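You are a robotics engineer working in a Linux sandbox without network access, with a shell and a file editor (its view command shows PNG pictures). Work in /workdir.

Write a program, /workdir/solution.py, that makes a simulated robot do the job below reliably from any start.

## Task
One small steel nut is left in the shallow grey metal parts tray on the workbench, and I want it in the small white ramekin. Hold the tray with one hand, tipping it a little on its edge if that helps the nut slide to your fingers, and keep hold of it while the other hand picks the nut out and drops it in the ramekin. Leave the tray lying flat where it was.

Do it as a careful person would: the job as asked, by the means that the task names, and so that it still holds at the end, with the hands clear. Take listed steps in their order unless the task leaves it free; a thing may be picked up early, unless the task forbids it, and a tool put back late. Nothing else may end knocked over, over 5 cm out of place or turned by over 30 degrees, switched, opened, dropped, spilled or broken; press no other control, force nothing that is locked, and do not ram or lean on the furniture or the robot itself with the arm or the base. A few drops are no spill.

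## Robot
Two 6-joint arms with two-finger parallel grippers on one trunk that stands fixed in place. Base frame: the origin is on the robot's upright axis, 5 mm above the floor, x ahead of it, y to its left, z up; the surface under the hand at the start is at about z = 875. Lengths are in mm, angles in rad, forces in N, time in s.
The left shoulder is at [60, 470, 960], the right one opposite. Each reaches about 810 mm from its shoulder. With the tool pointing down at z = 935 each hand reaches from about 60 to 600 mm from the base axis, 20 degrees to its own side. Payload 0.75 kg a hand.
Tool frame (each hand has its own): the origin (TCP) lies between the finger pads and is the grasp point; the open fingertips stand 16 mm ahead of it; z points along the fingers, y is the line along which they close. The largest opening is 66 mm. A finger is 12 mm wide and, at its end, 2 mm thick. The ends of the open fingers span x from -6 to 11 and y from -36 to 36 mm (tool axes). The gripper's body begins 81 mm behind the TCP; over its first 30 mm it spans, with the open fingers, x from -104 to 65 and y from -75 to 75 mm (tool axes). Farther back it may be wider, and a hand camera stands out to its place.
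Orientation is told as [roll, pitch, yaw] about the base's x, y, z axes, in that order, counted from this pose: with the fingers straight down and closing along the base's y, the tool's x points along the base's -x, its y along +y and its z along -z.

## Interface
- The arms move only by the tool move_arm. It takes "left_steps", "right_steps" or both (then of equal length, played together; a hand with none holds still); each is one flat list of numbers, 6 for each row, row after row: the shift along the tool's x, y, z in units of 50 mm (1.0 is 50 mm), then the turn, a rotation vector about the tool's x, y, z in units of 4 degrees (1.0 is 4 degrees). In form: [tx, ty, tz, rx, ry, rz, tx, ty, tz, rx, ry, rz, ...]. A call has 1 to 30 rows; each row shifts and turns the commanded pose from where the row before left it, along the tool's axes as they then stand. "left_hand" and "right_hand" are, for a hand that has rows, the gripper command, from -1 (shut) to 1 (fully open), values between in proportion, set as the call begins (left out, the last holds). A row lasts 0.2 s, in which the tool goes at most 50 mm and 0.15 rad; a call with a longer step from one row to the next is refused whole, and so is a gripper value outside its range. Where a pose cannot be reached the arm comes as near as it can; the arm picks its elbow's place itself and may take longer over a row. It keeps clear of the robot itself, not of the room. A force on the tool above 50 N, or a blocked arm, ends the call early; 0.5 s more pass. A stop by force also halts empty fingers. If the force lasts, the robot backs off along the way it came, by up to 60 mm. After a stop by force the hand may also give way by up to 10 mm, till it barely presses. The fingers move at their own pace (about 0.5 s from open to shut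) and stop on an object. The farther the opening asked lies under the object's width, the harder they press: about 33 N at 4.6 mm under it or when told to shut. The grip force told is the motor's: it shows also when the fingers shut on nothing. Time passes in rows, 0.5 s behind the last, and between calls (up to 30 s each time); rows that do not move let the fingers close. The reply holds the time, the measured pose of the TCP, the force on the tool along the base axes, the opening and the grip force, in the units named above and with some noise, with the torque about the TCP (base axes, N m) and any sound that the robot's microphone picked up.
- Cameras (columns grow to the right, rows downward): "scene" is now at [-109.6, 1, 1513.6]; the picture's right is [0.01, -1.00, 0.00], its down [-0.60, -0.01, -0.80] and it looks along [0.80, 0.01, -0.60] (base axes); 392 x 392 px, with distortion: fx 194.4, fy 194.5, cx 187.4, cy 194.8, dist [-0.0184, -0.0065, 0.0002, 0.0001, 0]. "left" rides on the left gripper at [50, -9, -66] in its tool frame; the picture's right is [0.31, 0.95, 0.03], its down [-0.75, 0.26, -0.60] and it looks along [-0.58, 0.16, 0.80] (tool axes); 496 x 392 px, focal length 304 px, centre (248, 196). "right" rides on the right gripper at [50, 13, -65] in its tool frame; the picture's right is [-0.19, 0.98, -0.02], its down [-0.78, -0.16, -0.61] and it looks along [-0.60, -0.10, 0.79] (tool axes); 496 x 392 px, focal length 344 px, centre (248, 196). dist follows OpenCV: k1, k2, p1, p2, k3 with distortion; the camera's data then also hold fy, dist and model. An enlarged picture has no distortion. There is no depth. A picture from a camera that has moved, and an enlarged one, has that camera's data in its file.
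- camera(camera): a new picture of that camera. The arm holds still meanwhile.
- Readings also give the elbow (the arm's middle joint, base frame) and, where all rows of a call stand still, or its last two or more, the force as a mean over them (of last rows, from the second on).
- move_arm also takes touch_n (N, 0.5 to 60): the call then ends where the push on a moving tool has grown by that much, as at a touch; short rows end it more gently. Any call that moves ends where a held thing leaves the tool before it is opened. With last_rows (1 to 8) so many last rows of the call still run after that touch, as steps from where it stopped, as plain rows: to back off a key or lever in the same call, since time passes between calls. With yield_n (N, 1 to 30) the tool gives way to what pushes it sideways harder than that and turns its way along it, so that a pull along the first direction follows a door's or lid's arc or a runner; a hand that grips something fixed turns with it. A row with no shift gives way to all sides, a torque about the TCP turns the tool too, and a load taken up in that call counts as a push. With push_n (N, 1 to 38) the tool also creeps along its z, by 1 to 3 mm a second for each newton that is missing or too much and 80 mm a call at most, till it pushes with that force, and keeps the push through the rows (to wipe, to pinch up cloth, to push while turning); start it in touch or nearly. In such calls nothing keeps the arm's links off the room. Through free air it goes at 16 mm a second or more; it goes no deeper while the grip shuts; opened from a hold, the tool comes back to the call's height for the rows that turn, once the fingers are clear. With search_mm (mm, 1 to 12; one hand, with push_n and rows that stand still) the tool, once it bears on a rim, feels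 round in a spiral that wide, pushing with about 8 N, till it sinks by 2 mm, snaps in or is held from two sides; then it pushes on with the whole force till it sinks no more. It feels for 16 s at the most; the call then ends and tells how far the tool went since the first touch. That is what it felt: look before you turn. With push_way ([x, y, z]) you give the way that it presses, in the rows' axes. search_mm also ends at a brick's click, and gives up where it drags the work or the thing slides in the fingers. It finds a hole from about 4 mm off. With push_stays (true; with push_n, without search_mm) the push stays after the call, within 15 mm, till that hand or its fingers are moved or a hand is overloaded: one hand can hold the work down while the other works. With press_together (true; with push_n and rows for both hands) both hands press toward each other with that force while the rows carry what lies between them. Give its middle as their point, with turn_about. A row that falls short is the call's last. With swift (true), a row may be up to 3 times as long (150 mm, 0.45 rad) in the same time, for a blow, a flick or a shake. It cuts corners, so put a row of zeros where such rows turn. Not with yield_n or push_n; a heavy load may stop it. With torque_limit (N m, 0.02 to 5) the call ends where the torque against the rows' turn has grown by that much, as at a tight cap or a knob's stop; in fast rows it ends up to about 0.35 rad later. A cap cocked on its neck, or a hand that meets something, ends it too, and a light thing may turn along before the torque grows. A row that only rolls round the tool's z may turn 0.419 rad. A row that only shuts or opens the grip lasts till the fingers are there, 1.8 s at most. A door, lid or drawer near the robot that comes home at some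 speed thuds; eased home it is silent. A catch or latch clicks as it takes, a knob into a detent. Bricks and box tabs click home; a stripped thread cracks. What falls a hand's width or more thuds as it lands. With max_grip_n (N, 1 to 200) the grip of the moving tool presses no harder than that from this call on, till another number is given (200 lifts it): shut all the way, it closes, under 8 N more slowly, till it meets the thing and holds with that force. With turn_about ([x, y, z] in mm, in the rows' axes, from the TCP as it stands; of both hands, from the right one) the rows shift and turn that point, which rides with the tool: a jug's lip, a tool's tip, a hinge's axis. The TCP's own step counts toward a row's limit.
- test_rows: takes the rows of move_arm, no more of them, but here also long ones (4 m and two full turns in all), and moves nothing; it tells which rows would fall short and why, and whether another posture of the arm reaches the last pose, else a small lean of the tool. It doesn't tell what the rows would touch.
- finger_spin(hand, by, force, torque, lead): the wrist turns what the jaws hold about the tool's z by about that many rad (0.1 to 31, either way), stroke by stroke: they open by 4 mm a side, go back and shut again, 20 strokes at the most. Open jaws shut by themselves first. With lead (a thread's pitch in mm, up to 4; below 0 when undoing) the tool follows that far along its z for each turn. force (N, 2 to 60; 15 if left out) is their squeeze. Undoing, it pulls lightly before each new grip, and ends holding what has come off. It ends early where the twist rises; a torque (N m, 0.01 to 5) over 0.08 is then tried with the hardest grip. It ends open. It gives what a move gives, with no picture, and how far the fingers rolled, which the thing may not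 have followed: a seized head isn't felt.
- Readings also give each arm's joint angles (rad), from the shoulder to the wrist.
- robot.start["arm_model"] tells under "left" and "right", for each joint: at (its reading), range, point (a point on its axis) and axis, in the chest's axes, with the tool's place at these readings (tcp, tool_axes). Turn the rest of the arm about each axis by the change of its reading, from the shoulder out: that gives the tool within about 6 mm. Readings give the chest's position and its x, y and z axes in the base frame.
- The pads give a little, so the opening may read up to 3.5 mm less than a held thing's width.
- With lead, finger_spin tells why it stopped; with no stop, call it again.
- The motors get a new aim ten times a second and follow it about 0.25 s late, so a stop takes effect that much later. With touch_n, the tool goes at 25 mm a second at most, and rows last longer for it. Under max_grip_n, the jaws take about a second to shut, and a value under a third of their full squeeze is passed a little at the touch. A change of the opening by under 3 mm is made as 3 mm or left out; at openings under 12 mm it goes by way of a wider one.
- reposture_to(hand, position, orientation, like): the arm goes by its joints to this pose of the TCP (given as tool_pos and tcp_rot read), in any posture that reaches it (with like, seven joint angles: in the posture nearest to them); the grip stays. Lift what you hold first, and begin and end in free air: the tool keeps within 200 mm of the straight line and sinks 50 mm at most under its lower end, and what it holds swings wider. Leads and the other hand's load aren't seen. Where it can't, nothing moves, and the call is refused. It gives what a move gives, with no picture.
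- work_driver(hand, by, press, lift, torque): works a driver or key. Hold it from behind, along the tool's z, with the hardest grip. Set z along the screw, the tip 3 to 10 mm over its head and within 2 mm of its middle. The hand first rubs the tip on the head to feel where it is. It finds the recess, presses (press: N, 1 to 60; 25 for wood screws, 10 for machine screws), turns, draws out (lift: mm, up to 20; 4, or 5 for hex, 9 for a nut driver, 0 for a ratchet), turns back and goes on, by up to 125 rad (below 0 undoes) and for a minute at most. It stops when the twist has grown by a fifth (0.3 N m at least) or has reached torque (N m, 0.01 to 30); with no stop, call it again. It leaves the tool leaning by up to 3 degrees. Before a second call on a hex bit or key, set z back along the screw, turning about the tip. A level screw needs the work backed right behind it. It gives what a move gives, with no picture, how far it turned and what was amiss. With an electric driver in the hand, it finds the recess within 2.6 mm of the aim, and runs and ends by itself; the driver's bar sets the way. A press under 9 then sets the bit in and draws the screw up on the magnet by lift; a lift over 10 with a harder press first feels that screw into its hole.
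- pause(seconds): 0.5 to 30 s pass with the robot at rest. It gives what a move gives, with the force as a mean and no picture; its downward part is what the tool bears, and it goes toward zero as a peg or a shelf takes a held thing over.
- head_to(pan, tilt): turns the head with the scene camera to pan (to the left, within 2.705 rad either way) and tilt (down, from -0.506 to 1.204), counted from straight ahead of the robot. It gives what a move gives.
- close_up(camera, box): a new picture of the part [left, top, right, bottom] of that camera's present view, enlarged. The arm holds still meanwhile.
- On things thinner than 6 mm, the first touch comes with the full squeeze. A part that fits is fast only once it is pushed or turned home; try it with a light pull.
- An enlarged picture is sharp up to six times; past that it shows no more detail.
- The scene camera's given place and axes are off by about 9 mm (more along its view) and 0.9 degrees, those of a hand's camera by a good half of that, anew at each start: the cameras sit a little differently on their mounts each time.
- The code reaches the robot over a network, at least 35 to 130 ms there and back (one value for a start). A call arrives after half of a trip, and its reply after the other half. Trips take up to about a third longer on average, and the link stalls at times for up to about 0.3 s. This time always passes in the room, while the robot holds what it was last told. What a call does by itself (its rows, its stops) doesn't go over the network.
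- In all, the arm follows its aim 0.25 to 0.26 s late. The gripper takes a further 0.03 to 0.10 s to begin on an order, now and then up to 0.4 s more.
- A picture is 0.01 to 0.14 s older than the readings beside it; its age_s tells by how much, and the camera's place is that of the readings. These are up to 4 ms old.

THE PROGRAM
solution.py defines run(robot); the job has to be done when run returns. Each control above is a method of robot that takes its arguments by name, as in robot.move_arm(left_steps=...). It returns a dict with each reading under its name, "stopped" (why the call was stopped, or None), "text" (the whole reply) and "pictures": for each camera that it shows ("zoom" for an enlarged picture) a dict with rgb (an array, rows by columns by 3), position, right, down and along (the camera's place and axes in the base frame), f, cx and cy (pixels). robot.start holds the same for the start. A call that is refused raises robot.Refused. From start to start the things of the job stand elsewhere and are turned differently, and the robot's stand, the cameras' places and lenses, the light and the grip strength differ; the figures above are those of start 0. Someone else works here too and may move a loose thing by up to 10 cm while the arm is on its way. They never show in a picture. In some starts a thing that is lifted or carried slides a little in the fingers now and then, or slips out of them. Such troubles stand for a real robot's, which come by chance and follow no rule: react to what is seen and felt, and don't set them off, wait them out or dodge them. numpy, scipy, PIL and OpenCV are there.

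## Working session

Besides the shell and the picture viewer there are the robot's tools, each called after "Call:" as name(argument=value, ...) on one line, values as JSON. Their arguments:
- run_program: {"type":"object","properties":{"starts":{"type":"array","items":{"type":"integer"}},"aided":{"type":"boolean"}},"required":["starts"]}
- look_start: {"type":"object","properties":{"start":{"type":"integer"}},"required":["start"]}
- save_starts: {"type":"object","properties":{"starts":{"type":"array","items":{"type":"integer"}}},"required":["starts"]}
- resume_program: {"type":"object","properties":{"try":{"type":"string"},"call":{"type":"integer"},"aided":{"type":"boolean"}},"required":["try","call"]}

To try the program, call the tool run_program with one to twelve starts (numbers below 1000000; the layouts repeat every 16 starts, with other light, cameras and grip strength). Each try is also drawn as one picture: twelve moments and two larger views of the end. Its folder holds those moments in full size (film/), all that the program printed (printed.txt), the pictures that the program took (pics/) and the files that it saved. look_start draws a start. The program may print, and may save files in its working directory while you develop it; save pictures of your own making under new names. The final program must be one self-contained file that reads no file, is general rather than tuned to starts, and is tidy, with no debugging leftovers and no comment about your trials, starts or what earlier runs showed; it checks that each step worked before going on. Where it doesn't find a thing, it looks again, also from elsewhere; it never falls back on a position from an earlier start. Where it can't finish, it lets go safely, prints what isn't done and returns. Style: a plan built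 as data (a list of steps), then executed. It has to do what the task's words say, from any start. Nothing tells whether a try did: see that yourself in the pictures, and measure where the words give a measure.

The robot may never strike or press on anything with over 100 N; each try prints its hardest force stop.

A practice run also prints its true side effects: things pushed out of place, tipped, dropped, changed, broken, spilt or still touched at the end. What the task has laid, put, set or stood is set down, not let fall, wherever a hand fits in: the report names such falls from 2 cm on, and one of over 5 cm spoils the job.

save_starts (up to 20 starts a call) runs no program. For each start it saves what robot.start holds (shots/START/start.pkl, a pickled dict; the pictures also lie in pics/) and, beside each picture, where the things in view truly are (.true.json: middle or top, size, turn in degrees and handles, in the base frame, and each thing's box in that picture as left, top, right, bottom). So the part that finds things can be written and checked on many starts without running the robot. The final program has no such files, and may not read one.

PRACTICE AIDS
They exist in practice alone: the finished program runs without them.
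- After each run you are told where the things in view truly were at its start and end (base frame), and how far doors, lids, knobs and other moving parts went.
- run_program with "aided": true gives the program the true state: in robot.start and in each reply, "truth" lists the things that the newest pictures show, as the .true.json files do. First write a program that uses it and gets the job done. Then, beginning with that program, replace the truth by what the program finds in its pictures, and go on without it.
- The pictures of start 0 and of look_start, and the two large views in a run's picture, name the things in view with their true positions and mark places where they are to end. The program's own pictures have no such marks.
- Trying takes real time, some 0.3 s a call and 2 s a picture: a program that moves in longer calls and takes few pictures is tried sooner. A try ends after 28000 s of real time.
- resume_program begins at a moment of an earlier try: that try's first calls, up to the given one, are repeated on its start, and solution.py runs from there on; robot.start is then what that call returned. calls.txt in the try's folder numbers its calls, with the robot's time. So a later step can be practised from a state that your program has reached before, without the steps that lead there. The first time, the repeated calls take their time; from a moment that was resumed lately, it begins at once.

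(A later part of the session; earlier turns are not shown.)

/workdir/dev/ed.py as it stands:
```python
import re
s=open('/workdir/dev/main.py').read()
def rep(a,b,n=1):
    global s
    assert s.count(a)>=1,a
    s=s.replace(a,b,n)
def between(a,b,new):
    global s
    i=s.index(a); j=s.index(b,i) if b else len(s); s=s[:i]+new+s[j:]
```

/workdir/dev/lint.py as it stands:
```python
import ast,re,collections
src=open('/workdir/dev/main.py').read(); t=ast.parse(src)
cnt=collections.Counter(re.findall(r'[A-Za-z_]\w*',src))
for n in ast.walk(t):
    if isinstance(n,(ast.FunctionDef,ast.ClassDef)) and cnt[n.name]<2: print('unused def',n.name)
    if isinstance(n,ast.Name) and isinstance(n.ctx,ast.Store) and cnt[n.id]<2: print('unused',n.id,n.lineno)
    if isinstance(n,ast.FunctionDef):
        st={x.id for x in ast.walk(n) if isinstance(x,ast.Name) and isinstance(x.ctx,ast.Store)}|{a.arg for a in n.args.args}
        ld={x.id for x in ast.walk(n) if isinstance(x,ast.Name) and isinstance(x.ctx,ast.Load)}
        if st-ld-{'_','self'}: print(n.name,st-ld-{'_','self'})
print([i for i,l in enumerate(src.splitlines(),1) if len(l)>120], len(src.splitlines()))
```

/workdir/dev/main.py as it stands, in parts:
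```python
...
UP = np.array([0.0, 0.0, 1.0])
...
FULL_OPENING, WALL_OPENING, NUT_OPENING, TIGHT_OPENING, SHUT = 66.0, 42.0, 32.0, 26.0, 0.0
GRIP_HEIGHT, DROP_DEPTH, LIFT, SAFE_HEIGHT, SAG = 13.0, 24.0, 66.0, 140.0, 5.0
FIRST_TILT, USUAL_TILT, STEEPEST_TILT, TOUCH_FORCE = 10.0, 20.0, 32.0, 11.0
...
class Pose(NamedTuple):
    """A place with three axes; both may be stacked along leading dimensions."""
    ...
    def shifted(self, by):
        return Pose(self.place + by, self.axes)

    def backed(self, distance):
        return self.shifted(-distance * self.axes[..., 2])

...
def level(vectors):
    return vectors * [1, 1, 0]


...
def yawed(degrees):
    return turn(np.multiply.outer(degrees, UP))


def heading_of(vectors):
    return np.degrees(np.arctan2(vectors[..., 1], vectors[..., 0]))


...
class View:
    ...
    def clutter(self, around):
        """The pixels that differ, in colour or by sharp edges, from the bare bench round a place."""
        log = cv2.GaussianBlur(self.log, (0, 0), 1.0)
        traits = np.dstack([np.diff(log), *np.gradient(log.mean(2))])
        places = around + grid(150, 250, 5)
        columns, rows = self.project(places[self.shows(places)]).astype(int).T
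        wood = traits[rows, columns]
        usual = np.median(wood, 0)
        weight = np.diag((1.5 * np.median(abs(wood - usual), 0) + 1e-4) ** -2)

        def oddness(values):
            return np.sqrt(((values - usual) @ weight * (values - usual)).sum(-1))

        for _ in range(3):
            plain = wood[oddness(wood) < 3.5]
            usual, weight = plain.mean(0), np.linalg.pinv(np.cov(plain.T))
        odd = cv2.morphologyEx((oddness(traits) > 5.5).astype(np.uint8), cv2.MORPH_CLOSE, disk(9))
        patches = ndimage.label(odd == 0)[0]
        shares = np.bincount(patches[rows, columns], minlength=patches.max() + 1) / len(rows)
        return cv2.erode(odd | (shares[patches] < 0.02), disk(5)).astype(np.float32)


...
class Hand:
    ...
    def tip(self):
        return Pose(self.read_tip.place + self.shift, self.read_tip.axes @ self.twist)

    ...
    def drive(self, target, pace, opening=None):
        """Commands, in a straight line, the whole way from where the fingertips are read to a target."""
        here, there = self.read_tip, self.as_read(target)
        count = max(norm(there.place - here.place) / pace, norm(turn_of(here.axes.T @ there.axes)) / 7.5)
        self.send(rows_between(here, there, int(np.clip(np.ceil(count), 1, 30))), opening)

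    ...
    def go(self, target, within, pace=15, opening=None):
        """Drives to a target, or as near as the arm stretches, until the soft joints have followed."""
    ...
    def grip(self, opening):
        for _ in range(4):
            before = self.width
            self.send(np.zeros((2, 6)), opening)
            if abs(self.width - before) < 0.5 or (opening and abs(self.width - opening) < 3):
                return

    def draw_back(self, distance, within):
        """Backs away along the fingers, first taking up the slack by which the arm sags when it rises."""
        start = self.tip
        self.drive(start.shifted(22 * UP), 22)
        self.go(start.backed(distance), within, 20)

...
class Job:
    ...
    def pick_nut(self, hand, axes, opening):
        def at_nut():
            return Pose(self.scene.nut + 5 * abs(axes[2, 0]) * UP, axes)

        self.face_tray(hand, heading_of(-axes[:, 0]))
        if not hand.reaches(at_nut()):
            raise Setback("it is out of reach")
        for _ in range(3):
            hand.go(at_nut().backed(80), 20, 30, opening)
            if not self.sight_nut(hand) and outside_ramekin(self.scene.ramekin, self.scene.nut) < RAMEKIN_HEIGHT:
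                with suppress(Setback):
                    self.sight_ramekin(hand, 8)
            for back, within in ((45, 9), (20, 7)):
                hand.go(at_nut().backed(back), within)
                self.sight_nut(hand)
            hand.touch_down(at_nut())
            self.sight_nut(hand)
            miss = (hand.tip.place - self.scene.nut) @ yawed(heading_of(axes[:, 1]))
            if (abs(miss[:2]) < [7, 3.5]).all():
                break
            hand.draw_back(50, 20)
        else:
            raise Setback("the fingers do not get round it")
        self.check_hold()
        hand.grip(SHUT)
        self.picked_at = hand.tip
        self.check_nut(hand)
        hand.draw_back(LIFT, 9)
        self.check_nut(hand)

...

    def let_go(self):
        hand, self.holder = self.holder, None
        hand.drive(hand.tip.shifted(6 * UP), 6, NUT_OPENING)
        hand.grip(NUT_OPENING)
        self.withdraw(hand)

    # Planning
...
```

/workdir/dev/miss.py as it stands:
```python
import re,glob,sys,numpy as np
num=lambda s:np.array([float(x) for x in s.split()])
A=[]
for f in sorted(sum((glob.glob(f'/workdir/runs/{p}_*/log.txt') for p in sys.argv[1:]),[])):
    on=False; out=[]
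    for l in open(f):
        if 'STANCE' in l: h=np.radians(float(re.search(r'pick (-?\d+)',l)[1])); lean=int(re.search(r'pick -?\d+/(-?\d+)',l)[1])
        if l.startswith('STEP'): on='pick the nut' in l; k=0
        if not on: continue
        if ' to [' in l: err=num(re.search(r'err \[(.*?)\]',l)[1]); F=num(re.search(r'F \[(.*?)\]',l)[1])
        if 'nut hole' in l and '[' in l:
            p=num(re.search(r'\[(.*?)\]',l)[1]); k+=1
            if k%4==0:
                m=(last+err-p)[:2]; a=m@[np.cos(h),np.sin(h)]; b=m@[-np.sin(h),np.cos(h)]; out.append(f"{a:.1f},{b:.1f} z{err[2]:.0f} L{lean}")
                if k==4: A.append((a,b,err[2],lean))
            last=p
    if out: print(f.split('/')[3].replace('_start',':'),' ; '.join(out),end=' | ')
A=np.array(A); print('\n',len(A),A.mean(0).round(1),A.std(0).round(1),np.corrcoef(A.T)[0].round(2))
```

Call:
run_program(starts=[7008,7009,7011,7012,7013,7014,7015,7016,7018,7020,7021,7023])

```text
start 7008: the program ran to its end; ended at 95 s after 70 calls; force stops 0; side effects: none; picture: runs/024_start7008/film.png
truly, at the start (base frame, mm): bolt tray middle [574.0, -62.0, 890.0], turned -97.0 degrees; steel nut middle [578.0, -32.0, 882.0], turned -97.0 degrees; ramekin middle [421.0, 35.0, 896.0], turned 176.0 degrees; tin of beeswax middle [396.0, -154.0, 885.0], turned -92.0 degrees; boot brush middle [393.0, -283.0, 895.0], turned -87.0 degrees; empty ginger beer can middle [419.0, 344.0, 932.0], turned -141.0 degrees; rubber boot middle [361.0, -525.0, 1061.0], turned -112.0 degrees; empty lemonade can middle [414.0, 441.0, 932.0], turned -72.0 degrees
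truly, at the end (base frame, mm): bolt tray middle [573.0, -59.0, 890.0], turned -96.0 degrees; steel nut middle [427.0, 27.0, 883.0], turned -111.0 degrees; ramekin middle [421.0, 35.0, 896.0], turned 176.0 degrees
truly, parts that move: can crusher ram slides from 0 (shut) to 122 (open) mm: -0 at the start, -0 to -0 on the way, -0 at the end; can crusher lever turns from 0 (shut) to 115 (open) degrees: -0 at the start, -0 to -0 on the way, -0 at the end
Done: the nut is in the ramekin and the tray lies where it was.

start 7009: the program ran to its end; ended at 84 s after 66 calls; force stops 0; side effects: none; picture: runs/024_start7009/film.png
truly, at the start (base frame, mm): bolt tray middle [530.0, 27.0, 896.0], turned -89.0 degrees; ramekin middle [424.0, 186.0, 902.0], turned -169.0 degrees; empty ginger beer can middle [399.0, 359.0, 938.0], turned -66.0 degrees; tin of beeswax middle [342.0, -88.0, 891.0], turned -91.0 degrees; empty lemonade can middle [302.0, 481.0, 938.0], turned -73.0 degrees; boot brush middle [378.0, -239.0, 901.0], turned -49.0 degrees; can crusher ram middle [525.0, 529.0, 1058.0], slid to -0.0 (shut 0.0, open 122.0); empty tonic can middle [357.0, 572.0, 938.0], turned -94.0 degrees; can crusher lever middle [571.0, 495.0, 1244.0], turned to -0.0 degrees (shut 0.0, open 115.0); rubber boot middle [468.0, -454.0, 1067.0], turned -77.0 degrees
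truly, at the end (base frame, mm): bolt tray middle [529.0, 28.0, 896.0], turned -89.0 degrees; steel nut middle [431.0, 174.0, 889.0], turned -111.0 degrees; ramekin middle [424.0, 186.0, 902.0], turned -169.0 degrees
truly, parts that move: can crusher ram slides from 0 (shut) to 122 (open) mm: -0 at the start, -0 to -0 on the way, -0 at the end; can crusher lever turns from 0 (shut) to 115 (open) degrees: -0 at the start, -0 to -0 on the way, -0 at the end
Done: the nut is in the ramekin and the tray lies where it was.

start 7011: the program ran to its end; ended at 105 s after 83 calls; force stops 0; side effects: none; picture: runs/024_start7011/film.png
truly, at the start (base frame, mm): bolt tray middle [546.0, -97.0, 896.0], turned -85.0 degrees; steel nut middle [544.0, -67.0, 889.0], turned -85.0 degrees; ramekin middle [383.0, 76.0, 902.0], turned 111.0 degrees; empty ginger beer can middle [277.0, 234.0, 939.0], turned -90.0 degrees; tin of beeswax middle [372.0, -237.0, 891.0], turned -106.0 degrees; empty lemonade can middle [347.0, 331.0, 939.0], turned -128.0 degrees; boot brush middle [401.0, -386.0, 901.0], turned -63.0 degrees; can crusher ram middle [511.0, 403.0, 1059.0], slid to -0.0 (shut 0.0, open 122.0); can crusher lever middle [559.0, 372.0, 1244.0], turned to -0.0 degrees (shut 0.0, open 115.0)
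truly, at the end (base frame, mm): bolt tray middle [544.0, -95.0, 896.0], turned -85.0 degrees; steel nut middle [385.0, 70.0, 890.0], turned -114.0 degrees; ramekin middle [383.0, 76.0, 902.0], turned 111.0 degrees; can crusher lever middle [559.0, 372.0, 1244.0], turned to -0.0 degrees (shut 0.0, open 115.0); empty ginger beer can middle [277.0, 234.0, 939.0], turned -90.0 degrees
truly, parts that move: can crusher ram slides from 0 (shut) to 122 (open) mm: -0 at the start, -0 to -0 on the way, -0 at the end; can crusher lever turns from 0 (shut) to 115 (open) degrees: -0 at the start, -0 to -0 on the way, -0 at the end
Done: the nut is in the ramekin and the tray lies where it was.

start 7012: the program ran to its end; ended at 99 s after 71 calls; force stops 0; side effects: none; picture: runs/024_start7012/film.png
truly, at the start (base frame, mm): bolt tray middle [613.0, -165.0, 890.0], turned -96.0 degrees; steel nut middle [616.0, -135.0, 882.0], turned -96.0 degrees; ramekin middle [517.0, 49.0, 896.0], turned 38.0 degrees; empty ginger beer can middle [521.0, 197.0, 932.0], turned -92.0 degrees; tin of beeswax middle [445.0, -300.0, 885.0], turned -41.0 degrees; boot brush middle [425.0, -405.0, 895.0], turned -100.0 degrees; empty lemonade can middle [491.0, 323.0, 932.0], turned -63.0 degrees; rubber boot middle [411.0, -609.0, 1061.0], turned -115.0 degrees
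truly, at the end (base frame, mm): bolt tray middle [612.0, -164.0, 890.0], turned -96.0 degrees; steel nut middle [520.0, 51.0, 883.0], turned -96.0 degrees; ramekin middle [517.0, 49.0, 896.0], turned 38.0 degrees
truly, parts that move: can crusher ram slides from 0 (shut) to 122 (open) mm: -0 at the start, -0 to -0 on the way, -0 at the end; can crusher lever turns from 0 (shut) to 115 (open) degrees: -0 at the start, -0 to -0 on the way, -0 at the end
Done: the nut is in the ramekin and the tray lies where it was.

start 7013: the program ran to its end; ended at 120 s after 89 calls; force stops 0; side effects: none; picture: runs/024_start7013/film.png
truly, at the start (base frame, mm): bolt tray middle [489.0, 9.0, 891.0], turned -90.0 degrees; steel nut middle [489.0, 39.0, 883.0], turned -90.0 degrees; ramekin middle [418.0, 208.0, 897.0], turned -168.0 degrees; tin of beeswax middle [330.0, -112.0, 886.0], turned -52.0 degrees; empty ginger beer can middle [340.0, 343.0, 934.0], turned -124.0 degrees; boot brush middle [342.0, -242.0, 896.0], turned -59.0 degrees; empty lemonade can middle [261.0, 451.0, 934.0], turned -132.0 degrees; can crusher ram middle [496.0, 510.0, 1054.0], slid to -0.0 (shut 0.0, open 122.0); can crusher lever middle [542.0, 475.0, 1239.0], turned to -0.0 degrees (shut 0.0, open 115.0); rubber boot middle [366.0, -479.0, 1062.0], turned -63.0 degrees; empty tonic can middle [356.0, 558.0, 934.0], turned -65.0 degrees
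truly, at the end (base frame, mm): bolt tray middle [491.0, 11.0, 891.0], turned -91.0 degrees; steel nut middle [421.0, 206.0, 884.0], turned -62.0 degrees; ramekin middle [418.0, 208.0, 897.0], turned -168.0 degrees; can crusher lever middle [542.0, 475.0, 1239.0], turned to -0.0 degrees (shut 0.0, open 115.0); rubber boot middle [366.0, -479.0, 1062.0], turned -63.0 degrees
truly, parts that move: can crusher ram slides from 0 (shut) to 122 (open) mm: -0 at the start, -0 to -0 on the way, -0 at the end; can crusher lever turns from 0 (shut) to 115 (open) degrees: -0 at the start, -0 to -0 on the way, -0 at the end
Setback: could not see that the tray lies where it was: it lies somewhere else.
Done: the nut is in the ramekin and the tray lies where it was.

start 7014: the program ran to its end; ended at 88 s after 64 calls; force stops 0; side effects: none; picture: runs/024_start7014/film.png
truly, at the start (base frame, mm): bolt tray middle [528.0, 40.0, 899.0], turned -92.0 degrees; ramekin middle [311.0, 141.0, 905.0], turned -162.0 degrees; tin of beeswax middle [388.0, -83.0, 894.0], turned -97.0 degrees; boot brush middle [351.0, -221.0, 904.0], turned -81.0 degrees; empty ginger beer can middle [304.0, 396.0, 941.0], turned -103.0 degrees; rubber boot middle [444.0, -404.0, 1070.0], turned -110.0 degrees; empty lemonade can middle [307.0, 499.0, 941.0], turned -113.0 degrees; can crusher ram middle [548.0, 541.0, 1062.0], slid to -0.0 (shut 0.0, open 122.0); can crusher lever middle [593.0, 505.0, 1247.0], turned to -0.0 degrees (shut 0.0, open 115.0)
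truly, at the end (base frame, mm): bolt tray middle [530.0, 42.0, 899.0], turned -91.0 degrees; steel nut middle [314.0, 134.0, 892.0], turned -89.0 degrees; ramekin middle [311.0, 141.0, 905.0], turned -162.0 degrees; rubber boot middle [444.0, -404.0, 1070.0], turned -110.0 degrees
truly, parts that move: can crusher ram slides from 0 (shut) to 122 (open) mm: -0 at the start, -0 to -0 on the way, -0 at the end; can crusher lever turns from 0 (shut) to 115 (open) degrees: -0 at the start, -0 to -0 on the way, -0 at the end
Done: the nut is in the ramekin and the tray lies where it was.

start 7015: the program ran to its end; ended at 88 s after 67 calls; force stops 0; side effects: none; picture: runs/024_start7015/film.png
truly, at the start (base frame, mm): bolt tray middle [552.0, -85.0, 902.0], turned -87.0 degrees; steel nut middle [550.0, -55.0, 894.0], turned -87.0 degrees; ramekin middle [388.0, 28.0, 908.0], turned -44.0 degrees; tin of beeswax middle [400.0, -242.0, 897.0], turned -126.0 degrees; boot brush middle [393.0, -332.0, 907.0], turned -87.0 degrees; empty ginger beer can middle [396.0, 280.0, 944.0], turned -121.0 degrees; empty lemonade can middle [297.0, 408.0, 944.0], turned -67.0 degrees; can crusher ram middle [534.0, 416.0, 1064.0], slid to -0.0 (shut 0.0, open 122.0); rubber boot middle [504.0, -544.0, 1073.0], turned -131.0 degrees; can crusher lever middle [581.0, 383.0, 1249.0], turned to -0.0 degrees (shut 0.0, open 115.0)
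truly, at the end (base frame, mm): bolt tray middle [553.0, -83.0, 902.0], turned -87.0 degrees; steel nut middle [392.0, 32.0, 895.0], turned -137.0 degrees; ramekin middle [388.0, 28.0, 908.0], turned -44.0 degrees; can crusher lever middle [581.0, 383.0, 1249.0], turned to -0.0 degrees (shut 0.0, open 115.0); empty ginger beer can middle [396.0, 280.0, 944.0], turned -121.0 degrees; empty lemonade can middle [297.0, 408.0, 944.0], turned -67.0 degrees
truly, parts that move: can crusher ram slides from 0 (shut) to 122 (open) mm: -0 at the start, -0 to -0 on the way, -0 at the end; can crusher lever turns from 0 (shut) to 115 (open) degrees: -0 at the start, -0 to -0 on the way, -0 at the end
Done: the nut is in the ramekin and the tray lies where it was.

start 7016: the program ran to its end; ended at 231 s after 194 calls; force stops 0; side effects: none; picture: runs/024_start7016/film.png
truly, at the start (base frame, mm): bolt tray middle [518.0, -26.0, 896.0], turned -91.0 degrees; steel nut middle [519.0, 4.0, 888.0], turned -91.0 degrees; ramekin middle [314.0, 53.0, 902.0], turned -9.0 degrees; empty ginger beer can middle [294.0, 319.0, 938.0], turned -90.0 degrees; tin of beeswax middle [336.0, -149.0, 891.0], turned -127.0 degrees; boot brush middle [322.0, -278.0, 901.0], turned -104.0 degrees; empty lemonade can middle [359.0, 456.0, 938.0], turned -94.0 degrees; can crusher ram middle [535.0, 475.0, 1058.0], slid to -0.0 (shut 0.0, open 122.0); rubber boot middle [374.0, -503.0, 1067.0], turned -92.0 degrees; can crusher lever middle [579.0, 439.0, 1244.0], turned to -0.0 degrees (shut 0.0, open 115.0)
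truly, at the end (base frame, mm): bolt tray middle [519.0, -27.0, 896.0], turned -91.0 degrees; steel nut middle [314.0, 52.0, 889.0], turned -95.0 degrees; ramekin middle [314.0, 53.0, 902.0], turned -9.0 degrees; can crusher lever middle [579.0, 439.0, 1244.0], turned to -0.0 degrees (shut 0.0, open 115.0); empty ginger beer can middle [294.0, 319.0, 938.0], turned -90.0 degrees
truly, parts that move: can crusher ram slides from 0 (shut) to 122 (open) mm: -0 at the start, -0 to -0 on the way, -0 at the end; can crusher lever turns from 0 (shut) to 115 (open) degrees: -0 at the start, -0 to -0 on the way, -0 at the end
Setback: could not pick the nut up: the fingers do not get round it.
Setback: could not pick the nut up: the fingers do not get round it.
Done: the nut is in the ramekin and the tray lies where it was.

start 7018: the program ran to its end; ended at 106 s after 83 calls; force stops 0; side effects: none; picture: runs/024_start7018/film.png
truly, at the start (base frame, mm): bolt tray middle [562.0, -51.0, 890.0], turned -85.0 degrees; steel nut middle [559.0, -21.0, 882.0], turned -85.0 degrees; ramekin middle [350.0, 150.0, 896.0], turned -7.0 degrees; empty ginger beer can middle [401.0, 244.0, 932.0], turned -43.0 degrees; empty lemonade can middle [353.0, 337.0, 932.0], turned -49.0 degrees; tin of beeswax middle [443.0, -215.0, 885.0], turned -107.0 degrees; can crusher ram middle [519.0, 449.0, 1052.0], slid to -0.0 (shut 0.0, open 122.0); boot brush middle [425.0, -326.0, 895.0], turned -94.0 degrees; can crusher lever middle [568.0, 418.0, 1238.0], turned to -0.0 degrees (shut 0.0, open 115.0); empty tonic can middle [359.0, 524.0, 932.0], turned -68.0 degrees
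truly, at the end (base frame, mm): bolt tray middle [560.0, -42.0, 890.0], turned -84.0 degrees; steel nut middle [357.0, 153.0, 883.0], turned -80.0 degrees; ramekin middle [349.0, 154.0, 896.0], turned -8.0 degrees; can crusher lever middle [568.0, 418.0, 1238.0], turned to -0.0 degrees (shut 0.0, open 115.0); empty lemonade can middle [353.0, 337.0, 932.0], turned -49.0 degrees; empty ginger beer can middle [401.0, 244.0, 932.0], turned -43.0 degrees
truly, parts that move: can crusher ram slides from 0 (shut) to 122 (open) mm: -0 at the start, -0 to -0 on the way, -0 at the end; can crusher lever turns from 0 (shut) to 115 (open) degrees: -0 at the start, -0 to -0 on the way, -0 at the end
Done: the nut is in the ramekin and the tray lies where it was.

start 7020: the program ran to its end; ended at 94 s after 68 calls; force stops 0; side effects: none; picture: runs/024_start7020/film.png
truly, at the start (base frame, mm): bolt tray middle [560.0, -46.0, 901.0], turned -94.0 degrees; ramekin middle [425.0, 178.0, 907.0], turned -135.0 degrees; empty ginger beer can middle [397.0, 280.0, 944.0], turned -89.0 degrees; rubber boot middle [448.0, -500.0, 1072.0], turned -138.0 degrees; empty lemonade can middle [417.0, 461.0, 944.0], turned -118.0 degrees; tin of baked beans middle [596.0, -817.0, 877.0], turned -79.0 degrees; tin of baked beans middle [591.0, -911.0, 877.0], turned -102.0 degrees; can crusher ram middle [601.0, 454.0, 1064.0], slid to -0.0 (shut 0.0, open 122.0); empty tonic can middle [377.0, 564.0, 944.0], turned -73.0 degrees; tin of beeswax middle [366.0, -174.0, 896.0], turned -98.0 degrees; can crusher lever middle [644.0, 416.0, 1249.0], turned to -0.0 degrees (shut 0.0, open 115.0); sixteen millimetre spanner middle [713.0, -587.0, 889.0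], turned -117.0 degrees; tin of sweetcorn middle [698.0, -830.0, 877.0], turned -116.0 degrees
truly, at the end (base frame, mm): bolt tray middle [559.0, -45.0, 901.0], turned -94.0 degrees; steel nut middle [430.0, 175.0, 895.0], turned -90.0 degrees; ramekin middle [425.0, 178.0, 907.0], turned -135.0 degrees
truly, parts that move: can crusher ram slides from 0 (shut) to 122 (open) mm: -0 at the start, -0 to -0 on the way, -0 at the end; can crusher lever turns from 0 (shut) to 115 (open) degrees: -0 at the start, -0 to -0 on the way, -0 at the end
Done: the nut is in the ramekin and the tray lies where it was.

start 7021: the program ran to its end; ended at 88 s after 66 calls; force stops 0; side effects: none; picture: runs/024_start7021/film.png
truly, at the start (base frame, mm): bolt tray middle [568.0, 32.0, 886.0], turned -85.0 degrees; ramekin middle [330.0, 147.0, 892.0], turned 97.0 degrees; empty ginger beer can middle [406.0, 305.0, 929.0], turned -135.0 degrees; tin of beeswax middle [412.0, -111.0, 881.0], turned -108.0 degrees; empty lemonade can middle [346.0, 416.0, 929.0], turned -106.0 degrees; boot brush middle [450.0, -234.0, 891.0], turned -45.0 degrees; can crusher ram middle [526.0, 532.0, 1049.0], slid to -0.0 (shut 0.0, open 122.0); rubber boot middle [545.0, -455.0, 1057.0], turned -49.0 degrees; can crusher lever middle [575.0, 502.0, 1234.0], turned to -0.0 degrees (shut 0.0, open 115.0)
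truly, at the end (base frame, mm): bolt tray middle [569.0, 33.0, 886.0], turned -84.0 degrees; steel nut middle [333.0, 139.0, 880.0], turned -84.0 degrees; ramekin middle [330.0, 147.0, 892.0], turned 97.0 degrees
truly, parts that move: can crusher ram slides from 0 (shut) to 122 (open) mm: -0 at the start, -0 to -0 on the way, -0 at the end; can crusher lever turns from 0 (shut) to 115 (open) degrees: -0 at the start, -0 to -0 on the way, -0 at the end
Done: the nut is in the ramekin and the tray lies where it was.

start 7023: the program ran to its end; ended at 99 s after 70 calls; force stops 0; side effects: none; picture: runs/024_start7023/film.png
truly, at the start (base frame, mm): bolt tray middle [593.0, -123.0, 891.0], turned -84.0 degrees; steel nut middle [589.0, -93.0, 883.0], turned -84.0 degrees; ramekin middle [405.0, 35.0, 897.0], turned 136.0 degrees; empty ginger beer can middle [436.0, 193.0, 933.0], turned -52.0 degrees; tin of beeswax middle [422.0, -270.0, 886.0], turned -112.0 degrees; empty lemonade can middle [348.0, 287.0, 933.0], turned -91.0 degrees; boot brush middle [492.0, -388.0, 896.0], turned -87.0 degrees; can crusher ram middle [541.0, 376.0, 1053.0], slid to -0.0 (shut 0.0, open 122.0); empty tonic can middle [356.0, 459.0, 933.0], turned -105.0 degrees; can crusher lever middle [590.0, 346.0, 1238.0], turned to -0.0 degrees (shut 0.0, open 115.0); rubber boot middle [501.0, -604.0, 1062.0], turned -64.0 degrees
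truly, at the end (base frame, mm): bolt tray middle [592.0, -123.0, 891.0], turned -83.0 degrees; steel nut middle [414.0, 24.0, 884.0], turned -115.0 degrees; ramekin middle [405.0, 35.0, 897.0], turned 136.0 degrees; can crusher lever middle [590.0, 346.0, 1238.0], turned to -0.0 degrees (shut 0.0, open 115.0); empty lemonade can middle [348.0, 287.0, 933.0], turned -91.0 degrees; can crusher ram middle [541.0, 376.0, 1053.0], slid to -0.0 (shut 0.0, open 122.0)
truly, parts that move: can crusher ram slides from 0 (shut) to 122 (open) mm: -0 at the start, -0 to -0 on the way, -0 at the end; can crusher lever turns from 0 (shut) to 115 (open) degrees: -0 at the start, -0 to -0 on the way, -0 at the end
Done: the nut is in the ramekin and the tray lies where it was.
```

```bash
cd /workdir; cat dev/main.py dev/wrap.py > solution.py
```

```text
(no output)
```

Call:
run_program(starts=[7013,7016,7018], aided=true)

```text
start 7013: the program ran to its end; ended at 122 s after 90 calls; force stops 0; side effects: none; picture: runs/025_start7013/film.png
truly, at the start (base frame, mm): bolt tray middle [489.0, 9.0, 891.0], turned -90.0 degrees; steel nut middle [489.0, 39.0, 883.0], turned -90.0 degrees; ramekin middle [418.0, 208.0, 897.0], turned -168.0 degrees; tin of beeswax middle [330.0, -112.0, 886.0], turned -52.0 degrees; empty ginger beer can middle [340.0, 343.0, 934.0], turned -124.0 degrees; boot brush middle [342.0, -242.0, 896.0], turned -59.0 degrees; empty lemonade can middle [261.0, 451.0, 934.0], turned -132.0 degrees; can crusher ram middle [496.0, 510.0, 1054.0], slid to -0.0 (shut 0.0, open 122.0); can crusher lever middle [542.0, 475.0, 1239.0], turned to -0.0 degrees (shut 0.0, open 115.0); rubber boot middle [366.0, -479.0, 1062.0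], turned -63.0 degrees; empty tonic can middle [356.0, 558.0, 934.0], turned -65.0 degrees
truly, at the end (base frame, mm): bolt tray middle [488.0, 9.0, 891.0], turned -90.0 degrees; steel nut middle [423.0, 204.0, 884.0], turned -64.0 degrees; ramekin middle [418.0, 208.0, 897.0], turned -168.0 degrees; can crusher lever middle [542.0, 475.0, 1239.0], turned to -0.0 degrees (shut 0.0, open 115.0); rubber boot middle [366.0, -479.0, 1062.0], turned -63.0 degrees
truly, parts that move: can crusher ram slides from 0 (shut) to 122 (open) mm: -0 at the start, -0 to -0 on the way, -0 at the end; can crusher lever turns from 0 (shut) to 115 (open) degrees: -0 at the start, -0 to -0 on the way, -0 at the end
Setback: could not see that the tray lies where it was: it lies somewhere else.
Done: the nut is in the ramekin and the tray lies where it was.

start 7016: the program ran to its end; ended at 98 s after 76 calls; force stops 0; side effects: none; picture: runs/025_start7016/film.png
truly, at the start (base frame, mm): bolt tray middle [518.0, -26.0, 896.0], turned -91.0 degrees; steel nut middle [519.0, 4.0, 888.0], turned -91.0 degrees; ramekin middle [314.0, 53.0, 902.0], turned -9.0 degrees; empty ginger beer can middle [294.0, 319.0, 938.0], turned -90.0 degrees; tin of beeswax middle [336.0, -149.0, 891.0], turned -127.0 degrees; boot brush middle [322.0, -278.0, 901.0], turned -104.0 degrees; empty lemonade can middle [359.0, 456.0, 938.0], turned -94.0 degrees; can crusher ram middle [535.0, 475.0, 1058.0], slid to -0.0 (shut 0.0, open 122.0); rubber boot middle [374.0, -503.0, 1067.0], turned -92.0 degrees; can crusher lever middle [579.0, 439.0, 1244.0], turned to -0.0 degrees (shut 0.0, open 115.0)
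truly, at the end (base frame, mm): bolt tray middle [519.0, -25.0, 896.0], turned -91.0 degrees; steel nut middle [318.0, 48.0, 889.0], turned -125.0 degrees; ramekin middle [314.0, 53.0, 902.0], turned -9.0 degrees; can crusher lever middle [579.0, 439.0, 1244.0], turned to -0.0 degrees (shut 0.0, open 115.0); empty ginger beer can middle [294.0, 319.0, 938.0], turned -90.0 degrees
truly, parts that move: can crusher ram slides from 0 (shut) to 122 (open) mm: -0 at the start, -0 to -0 on the way, -0 at the end; can crusher lever turns from 0 (shut) to 115 (open) degrees: -0 at the start, -0 to -0 on the way, -0 at the end
Done: the nut is in the ramekin and the tray lies where it was.

start 7018: the program ran to its end; ended at 105 s after 84 calls; force stops 0; side effects: none; picture: runs/025_start7018/film.png
truly, at the start (base frame, mm): bolt tray middle [562.0, -51.0, 890.0], turned -85.0 degrees; steel nut middle [559.0, -21.0, 882.0], turned -85.0 degrees; ramekin middle [350.0, 150.0, 896.0], turned -7.0 degrees; empty ginger beer can middle [401.0, 244.0, 932.0], turned -43.0 degrees; empty lemonade can middle [353.0, 337.0, 932.0], turned -49.0 degrees; tin of beeswax middle [443.0, -215.0, 885.0], turned -107.0 degrees; can crusher ram middle [519.0, 449.0, 1052.0], slid to -0.0 (shut 0.0, open 122.0); boot brush middle [425.0, -326.0, 895.0], turned -94.0 degrees; can crusher lever middle [568.0, 418.0, 1238.0], turned to -0.0 degrees (shut 0.0, open 115.0); empty tonic can middle [359.0, 524.0, 932.0], turned -68.0 degrees
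truly, at the end (base frame, mm): bolt tray middle [564.0, -43.0, 890.0], turned -84.0 degrees; steel nut middle [359.0, 149.0, 883.0], turned -77.0 degrees; ramekin middle [350.0, 150.0, 896.0], turned -7.0 degrees; can crusher lever middle [568.0, 418.0, 1238.0], turned to -0.0 degrees (shut 0.0, open 115.0); empty lemonade can middle [353.0, 337.0, 932.0], turned -49.0 degrees; empty ginger beer can middle [401.0, 244.0, 932.0], turned -43.0 degrees
truly, parts that move: can crusher ram slides from 0 (shut) to 122 (open) mm: -0 at the start, -0 to -0 on the way, -0 at the end; can crusher lever turns from 0 (shut) to 115 (open) degrees: -0 at the start, -0 to -0 on the way, -0 at the end
Done: the nut is in the ramekin and the tray lies where it was.
```

```bash
cd /workdir; cp dev/main_v18.py solution.py; python dev/miss.py 025; for s in 7013 7018; do echo == $s; sed -n '/STEP put the tray/,/STEP see/p' runs/025_start$s/log.txt | tr -s ' ' | cut -c1-100 | head -16; done; grep -B7 -A3 "TRUE ramekin" runs/025_start7018/log.txt | tr -s ' ' | cut -c1-100
```

```text
025:7013 1.5,1.2 z6 L22 | 025:7016 7.9,2.0 z6 L28 ; 2.8,-0.3 z6 L28 | 025:7018 4.4,-0.6 z6 L31 ; 1.7,-0.8 z6 L31 | 
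 3 [ 4.6  0.8  6.  27. ] [2.6 1.1 0.2 3.7] [1.   0.35 0.64 0.61]
== 7013
STEP put the tray where it was
 #50 fit tray_model 0.47 [ 4.2 -2.3 0. ] [ 0. 0. -1.1]
 TRUE bolt tray [494. 10. 891.] -91.0 0 rel [0. 0. 0.]
 #51 right to [462.7 -91. 884.1] err [ 4.4 1.2 -0.3] F [13. 14. 9.] w 2.2 d 526
 #52 fit tray_model 0.49 [-4.7 1.5 0. ] [0. 0. 2.9]
 TRUE bolt tray [488. 10. 891.] -90.0 0 rel [0. 0. 0.]
 #53 right to [462.6 -90.8 883.8] err [-0.1 1.1 0.1] F [14. 14. 8.] w 2.2 d 522
 #54 fit tray_model 0.51 [-1.5 0.6 0. ] [0. 0. 0.8]
STEP let go of the tray
 TRUE bolt tray [485. 23. 891.] -90.0 0 rel [0. 0. 0.]
 #55 right to [462.5 -89.7 889.9] err [-3.3 -0.9 -6. ] F [-4. -6. -1.] w 32.2 d 522
 TRUE bolt tray [482. 19. 891.] -91.0 0 rel [0. 0. 0.]
 #57 right to [458.9 -90.7 906. ] err [ -6.1 -4.1 -18.9] F [-1. -2. -9.] w 32.2 d 524
 #58 right to [438.6 -91. 939.2] err [0.4 1. 2. ] F [-2. -3. -9.] w 32.2 d 527
 #59 right to [ 438.9 -90. 1013.2] err [-0.9 -0.1 -2.9] F [-1. -2. -9.] w 32.2 d 554
 #60 right to [ 237.8 -216.1 1340. ] err [-6.6 -9.8 3.3] F [ 2. -0. -12.] w 32.2 d 510
== 7018
STEP put the tray where it was
 #71 fit tray_model 0.53 [-3.2 3.6 0. ] [0. 0. 0.4]
 #72 right to [ 546.8 -145.4 900.9] err [-5.2 0.5 -0. ] F [-17. -12. 1.] w 2.8 d 540
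 #73 fit tray_model 0.51 [-1. 0.1 0. ] [0. 0. 0.8]
 #74 right to [ 546.4 -145.3 900.9] err [ 0.3 0.1 -0.1] F [-18. -12. -1.] w 2.8 d 544
 #75 fit tray_model 0.51 [ 0.5 -0.3 0. ] [ 0. 0. -0.]
STEP let go of the tray
 #76 right to [ 546.7 -145.2 906.8] err [ 0.9 -1.5 -3.2] F [-16. -13. -3.] w 31.7 d 548
 #78 right to [ 547.6 -146.7 925.7] err [ 0.2 -0.4 -8.5] F [-10. -6. -5.] w 31.7 d 554
 #79 right to [ 529.8 -148.5 955.3] err [ 4.4 -2. -8.3] F [19. 13. 0.] w 31.7 d 548
 #80 right to [ 534.3 -150.5 1029.3] err [-1.4 -0.6 -4.6] F [-2. -3. -8.] w 31.7 d 577
 TRUE bolt tray [564. -43. 890.] -84.0 0 rel [0. 0. 0.]
 TRUE steel nut [359. 149. 883.] -77.0 0 rel [-205. 192. -7.]
 #81 right to [ 237.8 -216.1 1340. ] err [-8.8 -5.3 7.1] F [ 3. -1. -9.] w 31.7 d 504
STEP see that the tray lies where it was
```

```bash
cd /workdir/dev; cat > e19.py <<'E'
exec(open('ed.py').read())
rep('''    def let_go(self):
        hand, self.holder = self.holder, None
''','''    def let_go(self):
        """Loosens the hold and lifts the fingertips off the tray's floor before they open wide."""
        hand, self.holder = self.holder, None
        hand.grip(hand.width + 7)
        hand.drive(hand.tip.shifted(SLACK * UP), 12)
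''')
rep("self.drive(start.shifted(22 * UP), 22)","self.drive(start.shifted(SLACK * UP), SLACK)")
rep("SAFE_HEIGHT, SAG = 13.0, 24.0, 66.0, 140.0, 5.0","SAFE_HEIGHT, SAG, SLACK = 13.0, 24.0, 66.0, 140.0, 5.0, 22.0")
rep('''        def at_nut():
            return Pose(self.scene.nut + 5 * abs(axes[2, 0]) * UP, axes)
''','''        """Comes down on the nut in stages, and shuts the fingers only once it is seen between them."""
        aim = 5 * abs(axes[2, 0]) * UP

        def at_nut():
            return Pose(self.scene.nut + aim, axes)
''')
rep('''        for _ in range(3):
            hand.go(at_nut().backed(80)''','''        for correction in (0.0, 0.7, 0.7, 0.7):
            hand.go(at_nut().backed(80)''')
rep('''            miss = (hand.tip.place - self.scene.nut) @ yawed(heading_of(axes[:, 1]))
            if (abs(miss[:2]) < [7, 3.5]).all():
                break
''','''            miss = level(hand.tip.place - self.scene.nut)
            if (abs(miss @ yawed(heading_of(axes[:, 1])))[:2] < [7, 3.5]).all():
                break
            aim -= correction * miss
''')
open('/workdir/dev/main.py','w').write(s)
E
python e19.py; python lint.py; cd ..; cat dev/main.py dev/wrap.py > solution.py
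```

```text
[] 1278
```

Call:
run_program(starts=[7013,7018], aided=true)

```text
start 7013: the program ran to its end; ended at 88 s after 65 calls; force stops 0; side effects: none; picture: runs/026_start7013/film.png
truly, at the start (base frame, mm): bolt tray middle [489.0, 9.0, 891.0], turned -90.0 degrees; steel nut middle [489.0, 39.0, 883.0], turned -90.0 degrees; ramekin middle [418.0, 208.0, 897.0], turned -168.0 degrees; tin of beeswax middle [330.0, -112.0, 886.0], turned -52.0 degrees; empty ginger beer can middle [340.0, 343.0, 934.0], turned -124.0 degrees; boot brush middle [342.0, -242.0, 896.0], turned -59.0 degrees; empty lemonade can middle [261.0, 451.0, 934.0], turned -132.0 degrees; can crusher ram middle [496.0, 510.0, 1054.0], slid to -0.0 (shut 0.0, open 122.0); can crusher lever middle [542.0, 475.0, 1239.0], turned to -0.0 degrees (shut 0.0, open 115.0); rubber boot middle [366.0, -479.0, 1062.0], turned -63.0 degrees; empty tonic can middle [356.0, 558.0, 934.0], turned -65.0 degrees
truly, at the end (base frame, mm): bolt tray middle [483.0, 9.0, 891.0], turned -90.0 degrees; steel nut middle [424.0, 204.0, 884.0], turned -64.0 degrees; ramekin middle [418.0, 208.0, 897.0], turned -168.0 degrees; can crusher lever middle [542.0, 475.0, 1239.0], turned to -0.0 degrees (shut 0.0, open 115.0); rubber boot middle [366.0, -479.0, 1062.0], turned -63.0 degrees
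truly, parts that move: can crusher ram slides from 0 (shut) to 122 (open) mm: -0 at the start, -0 to -0 on the way, -0 at the end; can crusher lever turns from 0 (shut) to 115 (open) degrees: -0 at the start, -0 to -0 on the way, -0 at the end
Done: the nut is in the ramekin and the tray lies where it was.

start 7018: the program ran to its end; ended at 107 s after 84 calls; force stops 0; side effects: none; picture: runs/026_start7018/film.png
truly, at the start (base frame, mm): bolt tray middle [562.0, -51.0, 890.0], turned -85.0 degrees; steel nut middle [559.0, -21.0, 882.0], turned -85.0 degrees; ramekin middle [350.0, 150.0, 896.0], turned -7.0 degrees; empty ginger beer can middle [401.0, 244.0, 932.0], turned -43.0 degrees; empty lemonade can middle [353.0, 337.0, 932.0], turned -49.0 degrees; tin of beeswax middle [443.0, -215.0, 885.0], turned -107.0 degrees; can crusher ram middle [519.0, 449.0, 1052.0], slid to -0.0 (shut 0.0, open 122.0); boot brush middle [425.0, -326.0, 895.0], turned -94.0 degrees; can crusher lever middle [568.0, 418.0, 1238.0], turned to -0.0 degrees (shut 0.0, open 115.0); empty tonic can middle [359.0, 524.0, 932.0], turned -68.0 degrees
truly, at the end (base frame, mm): bolt tray middle [562.0, -49.0, 890.0], turned -84.0 degrees; steel nut middle [361.0, 147.0, 883.0], turned -74.0 degrees; ramekin middle [350.0, 150.0, 896.0], turned -7.0 degrees; can crusher lever middle [568.0, 418.0, 1238.0], turned to -0.0 degrees (shut 0.0, open 115.0); empty lemonade can middle [353.0, 337.0, 932.0], turned -49.0 degrees; empty ginger beer can middle [401.0, 244.0, 932.0], turned -43.0 degrees
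truly, parts that move: can crusher ram slides from 0 (shut) to 122 (open) mm: -0 at the start, -0 to -0 on the way, -0 at the end; can crusher lever turns from 0 (shut) to 115 (open) degrees: -0 at the start, -0 to -0 on the way, -0 at the end
Done: the nut is in the ramekin and the tray lies where it was.
```

```bash
cd /workdir; cp dev/main.py solution.py; python dev/miss.py 026 2>/dev/null | head -1; for s in 7013 7018; do echo == $s; sed -n '/STEP put the tray/,/STEP see/p' runs/026_start$s/log.txt | grep -v "fit " | tr -s ' ' | cut -c1-100 | head -16; done
```

```text
026:7013 0.4,0.7 z6 L22 | 026:7018 6.6,0.2 z6 L31 ; 2.3,0.2 z6 L31 | 
== 7013
STEP put the tray where it was
 TRUE bolt tray [493. 10. 891.] -90.0 0 rel [0. 0. 0.]
 #51 right to [461. -91.4 882.8] err [ 4.4 1.2 -0.5] F [13. 14. 8.] w 2.2 d 525
 TRUE bolt tray [487. 11. 891.] -90.0 0 rel [0. 0. 0.]
 #53 right to [461.1 -91.2 882.3] err [-1.1 1.3 -0.1] F [15. 15. 7.] w 2.2 d 522
STEP let go of the tray
 TRUE bolt tray [486. 13. 891.] -90.0 0 rel [0. 0. 0.]
 TRUE bolt tray [483. 9. 891.] -90.0 0 rel [0. 0. 0.]
 #56 right to [458.9 -89.6 904.4] err [ -4.7 -4.3 -19.6] F [-3. -6. -7.] w 8.5 d 523
 #57 right to [454.1 -94. 890.7] err [-1.5 -0.6 -2.3] F [ 2. 2. -7.] w 31.5 d 524
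 #59 right to [452.8 -94.6 911.9] err [ 0.5 1.3 -2.4] F [ -2. -3. -10.] w 31.5 d 531
 #60 right to [436.1 -93.5 939.2] err [ 1.8 -1.2 1.4] F [ 1. -1. -8.] w 31.5 d 530
 #61 right to [ 437.9 -94.7 1013.2] err [-0.9 1.4 1.8] F [ -1. -2. -10.] w 31.5 d 561
 #62 right to [ 237.8 -216.1 1340. ] err [-7.6 -8.5 4.2] F [ 1. 1. -12.] w 31.5 d 513
STEP see that the tray lies where it was
== 7018
STEP put the tray where it was
 #70 right to [ 560.9 -144.6 900.3] err [-6.5 1.8 0.1] F [-18. -12. 1.] w 2.8 d 554
 #72 right to [ 560.5 -144.4 900.4] err [ 1.1 1. -0.1] F [-15. -9. 0.] w 2.8 d 560
STEP let go of the tray
 #75 right to [ 561.9 -143.9 922.4] err [ -1.2 -1.8 -12.1] F [-11. -10. -5.] w 9.4 d 564
 #76 right to [ 560.7 -145.7 916.3] err [-0.1 1.8 -0.5] F [-11. -9. -4.] w 32.4 d 567
 #78 right to [ 561.3 -144.6 938.9] err [ 0.7 -0.5 -5.3] F [-8. -5. -6.] w 32.4 d 574
 #79 right to [ 548.3 -145.7 956. ] err [ 3.8 -0.1 -3.9] F [22. 16. 1.] w 32.4 d 570
 #80 right to [ 547.1 -149.2 1030. ] err [-0.8 -1.6 -4.2] F [-3. -3. -7.] w 32.4 d 592
 TRUE bolt tray [562. -49. 890.] -84.0 0 rel [0. 0. 0.]
 TRUE steel nut [361. 147. 883.] -74.0 0 rel [-201. 196. -7.]
 #81 right to [ 237.8 -216.1 1340. ] err [-10.6 -9.2 5.5] F [ 2. 0. -7.] w 32.4 d 502
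STEP see that the tray lies where it was
```

```bash
cd /workdir; cp dev/main.py dev/main_v19.py; cp dev/main.py solution.py; python -c "import solution"; grep -cE "open\(|pickle|truth|_P\(|probe" solution.py; md5sum solution.py
```

```text
0
4a1c374cff1e5d2ae70cd0ce6c47092c  solution.py
```

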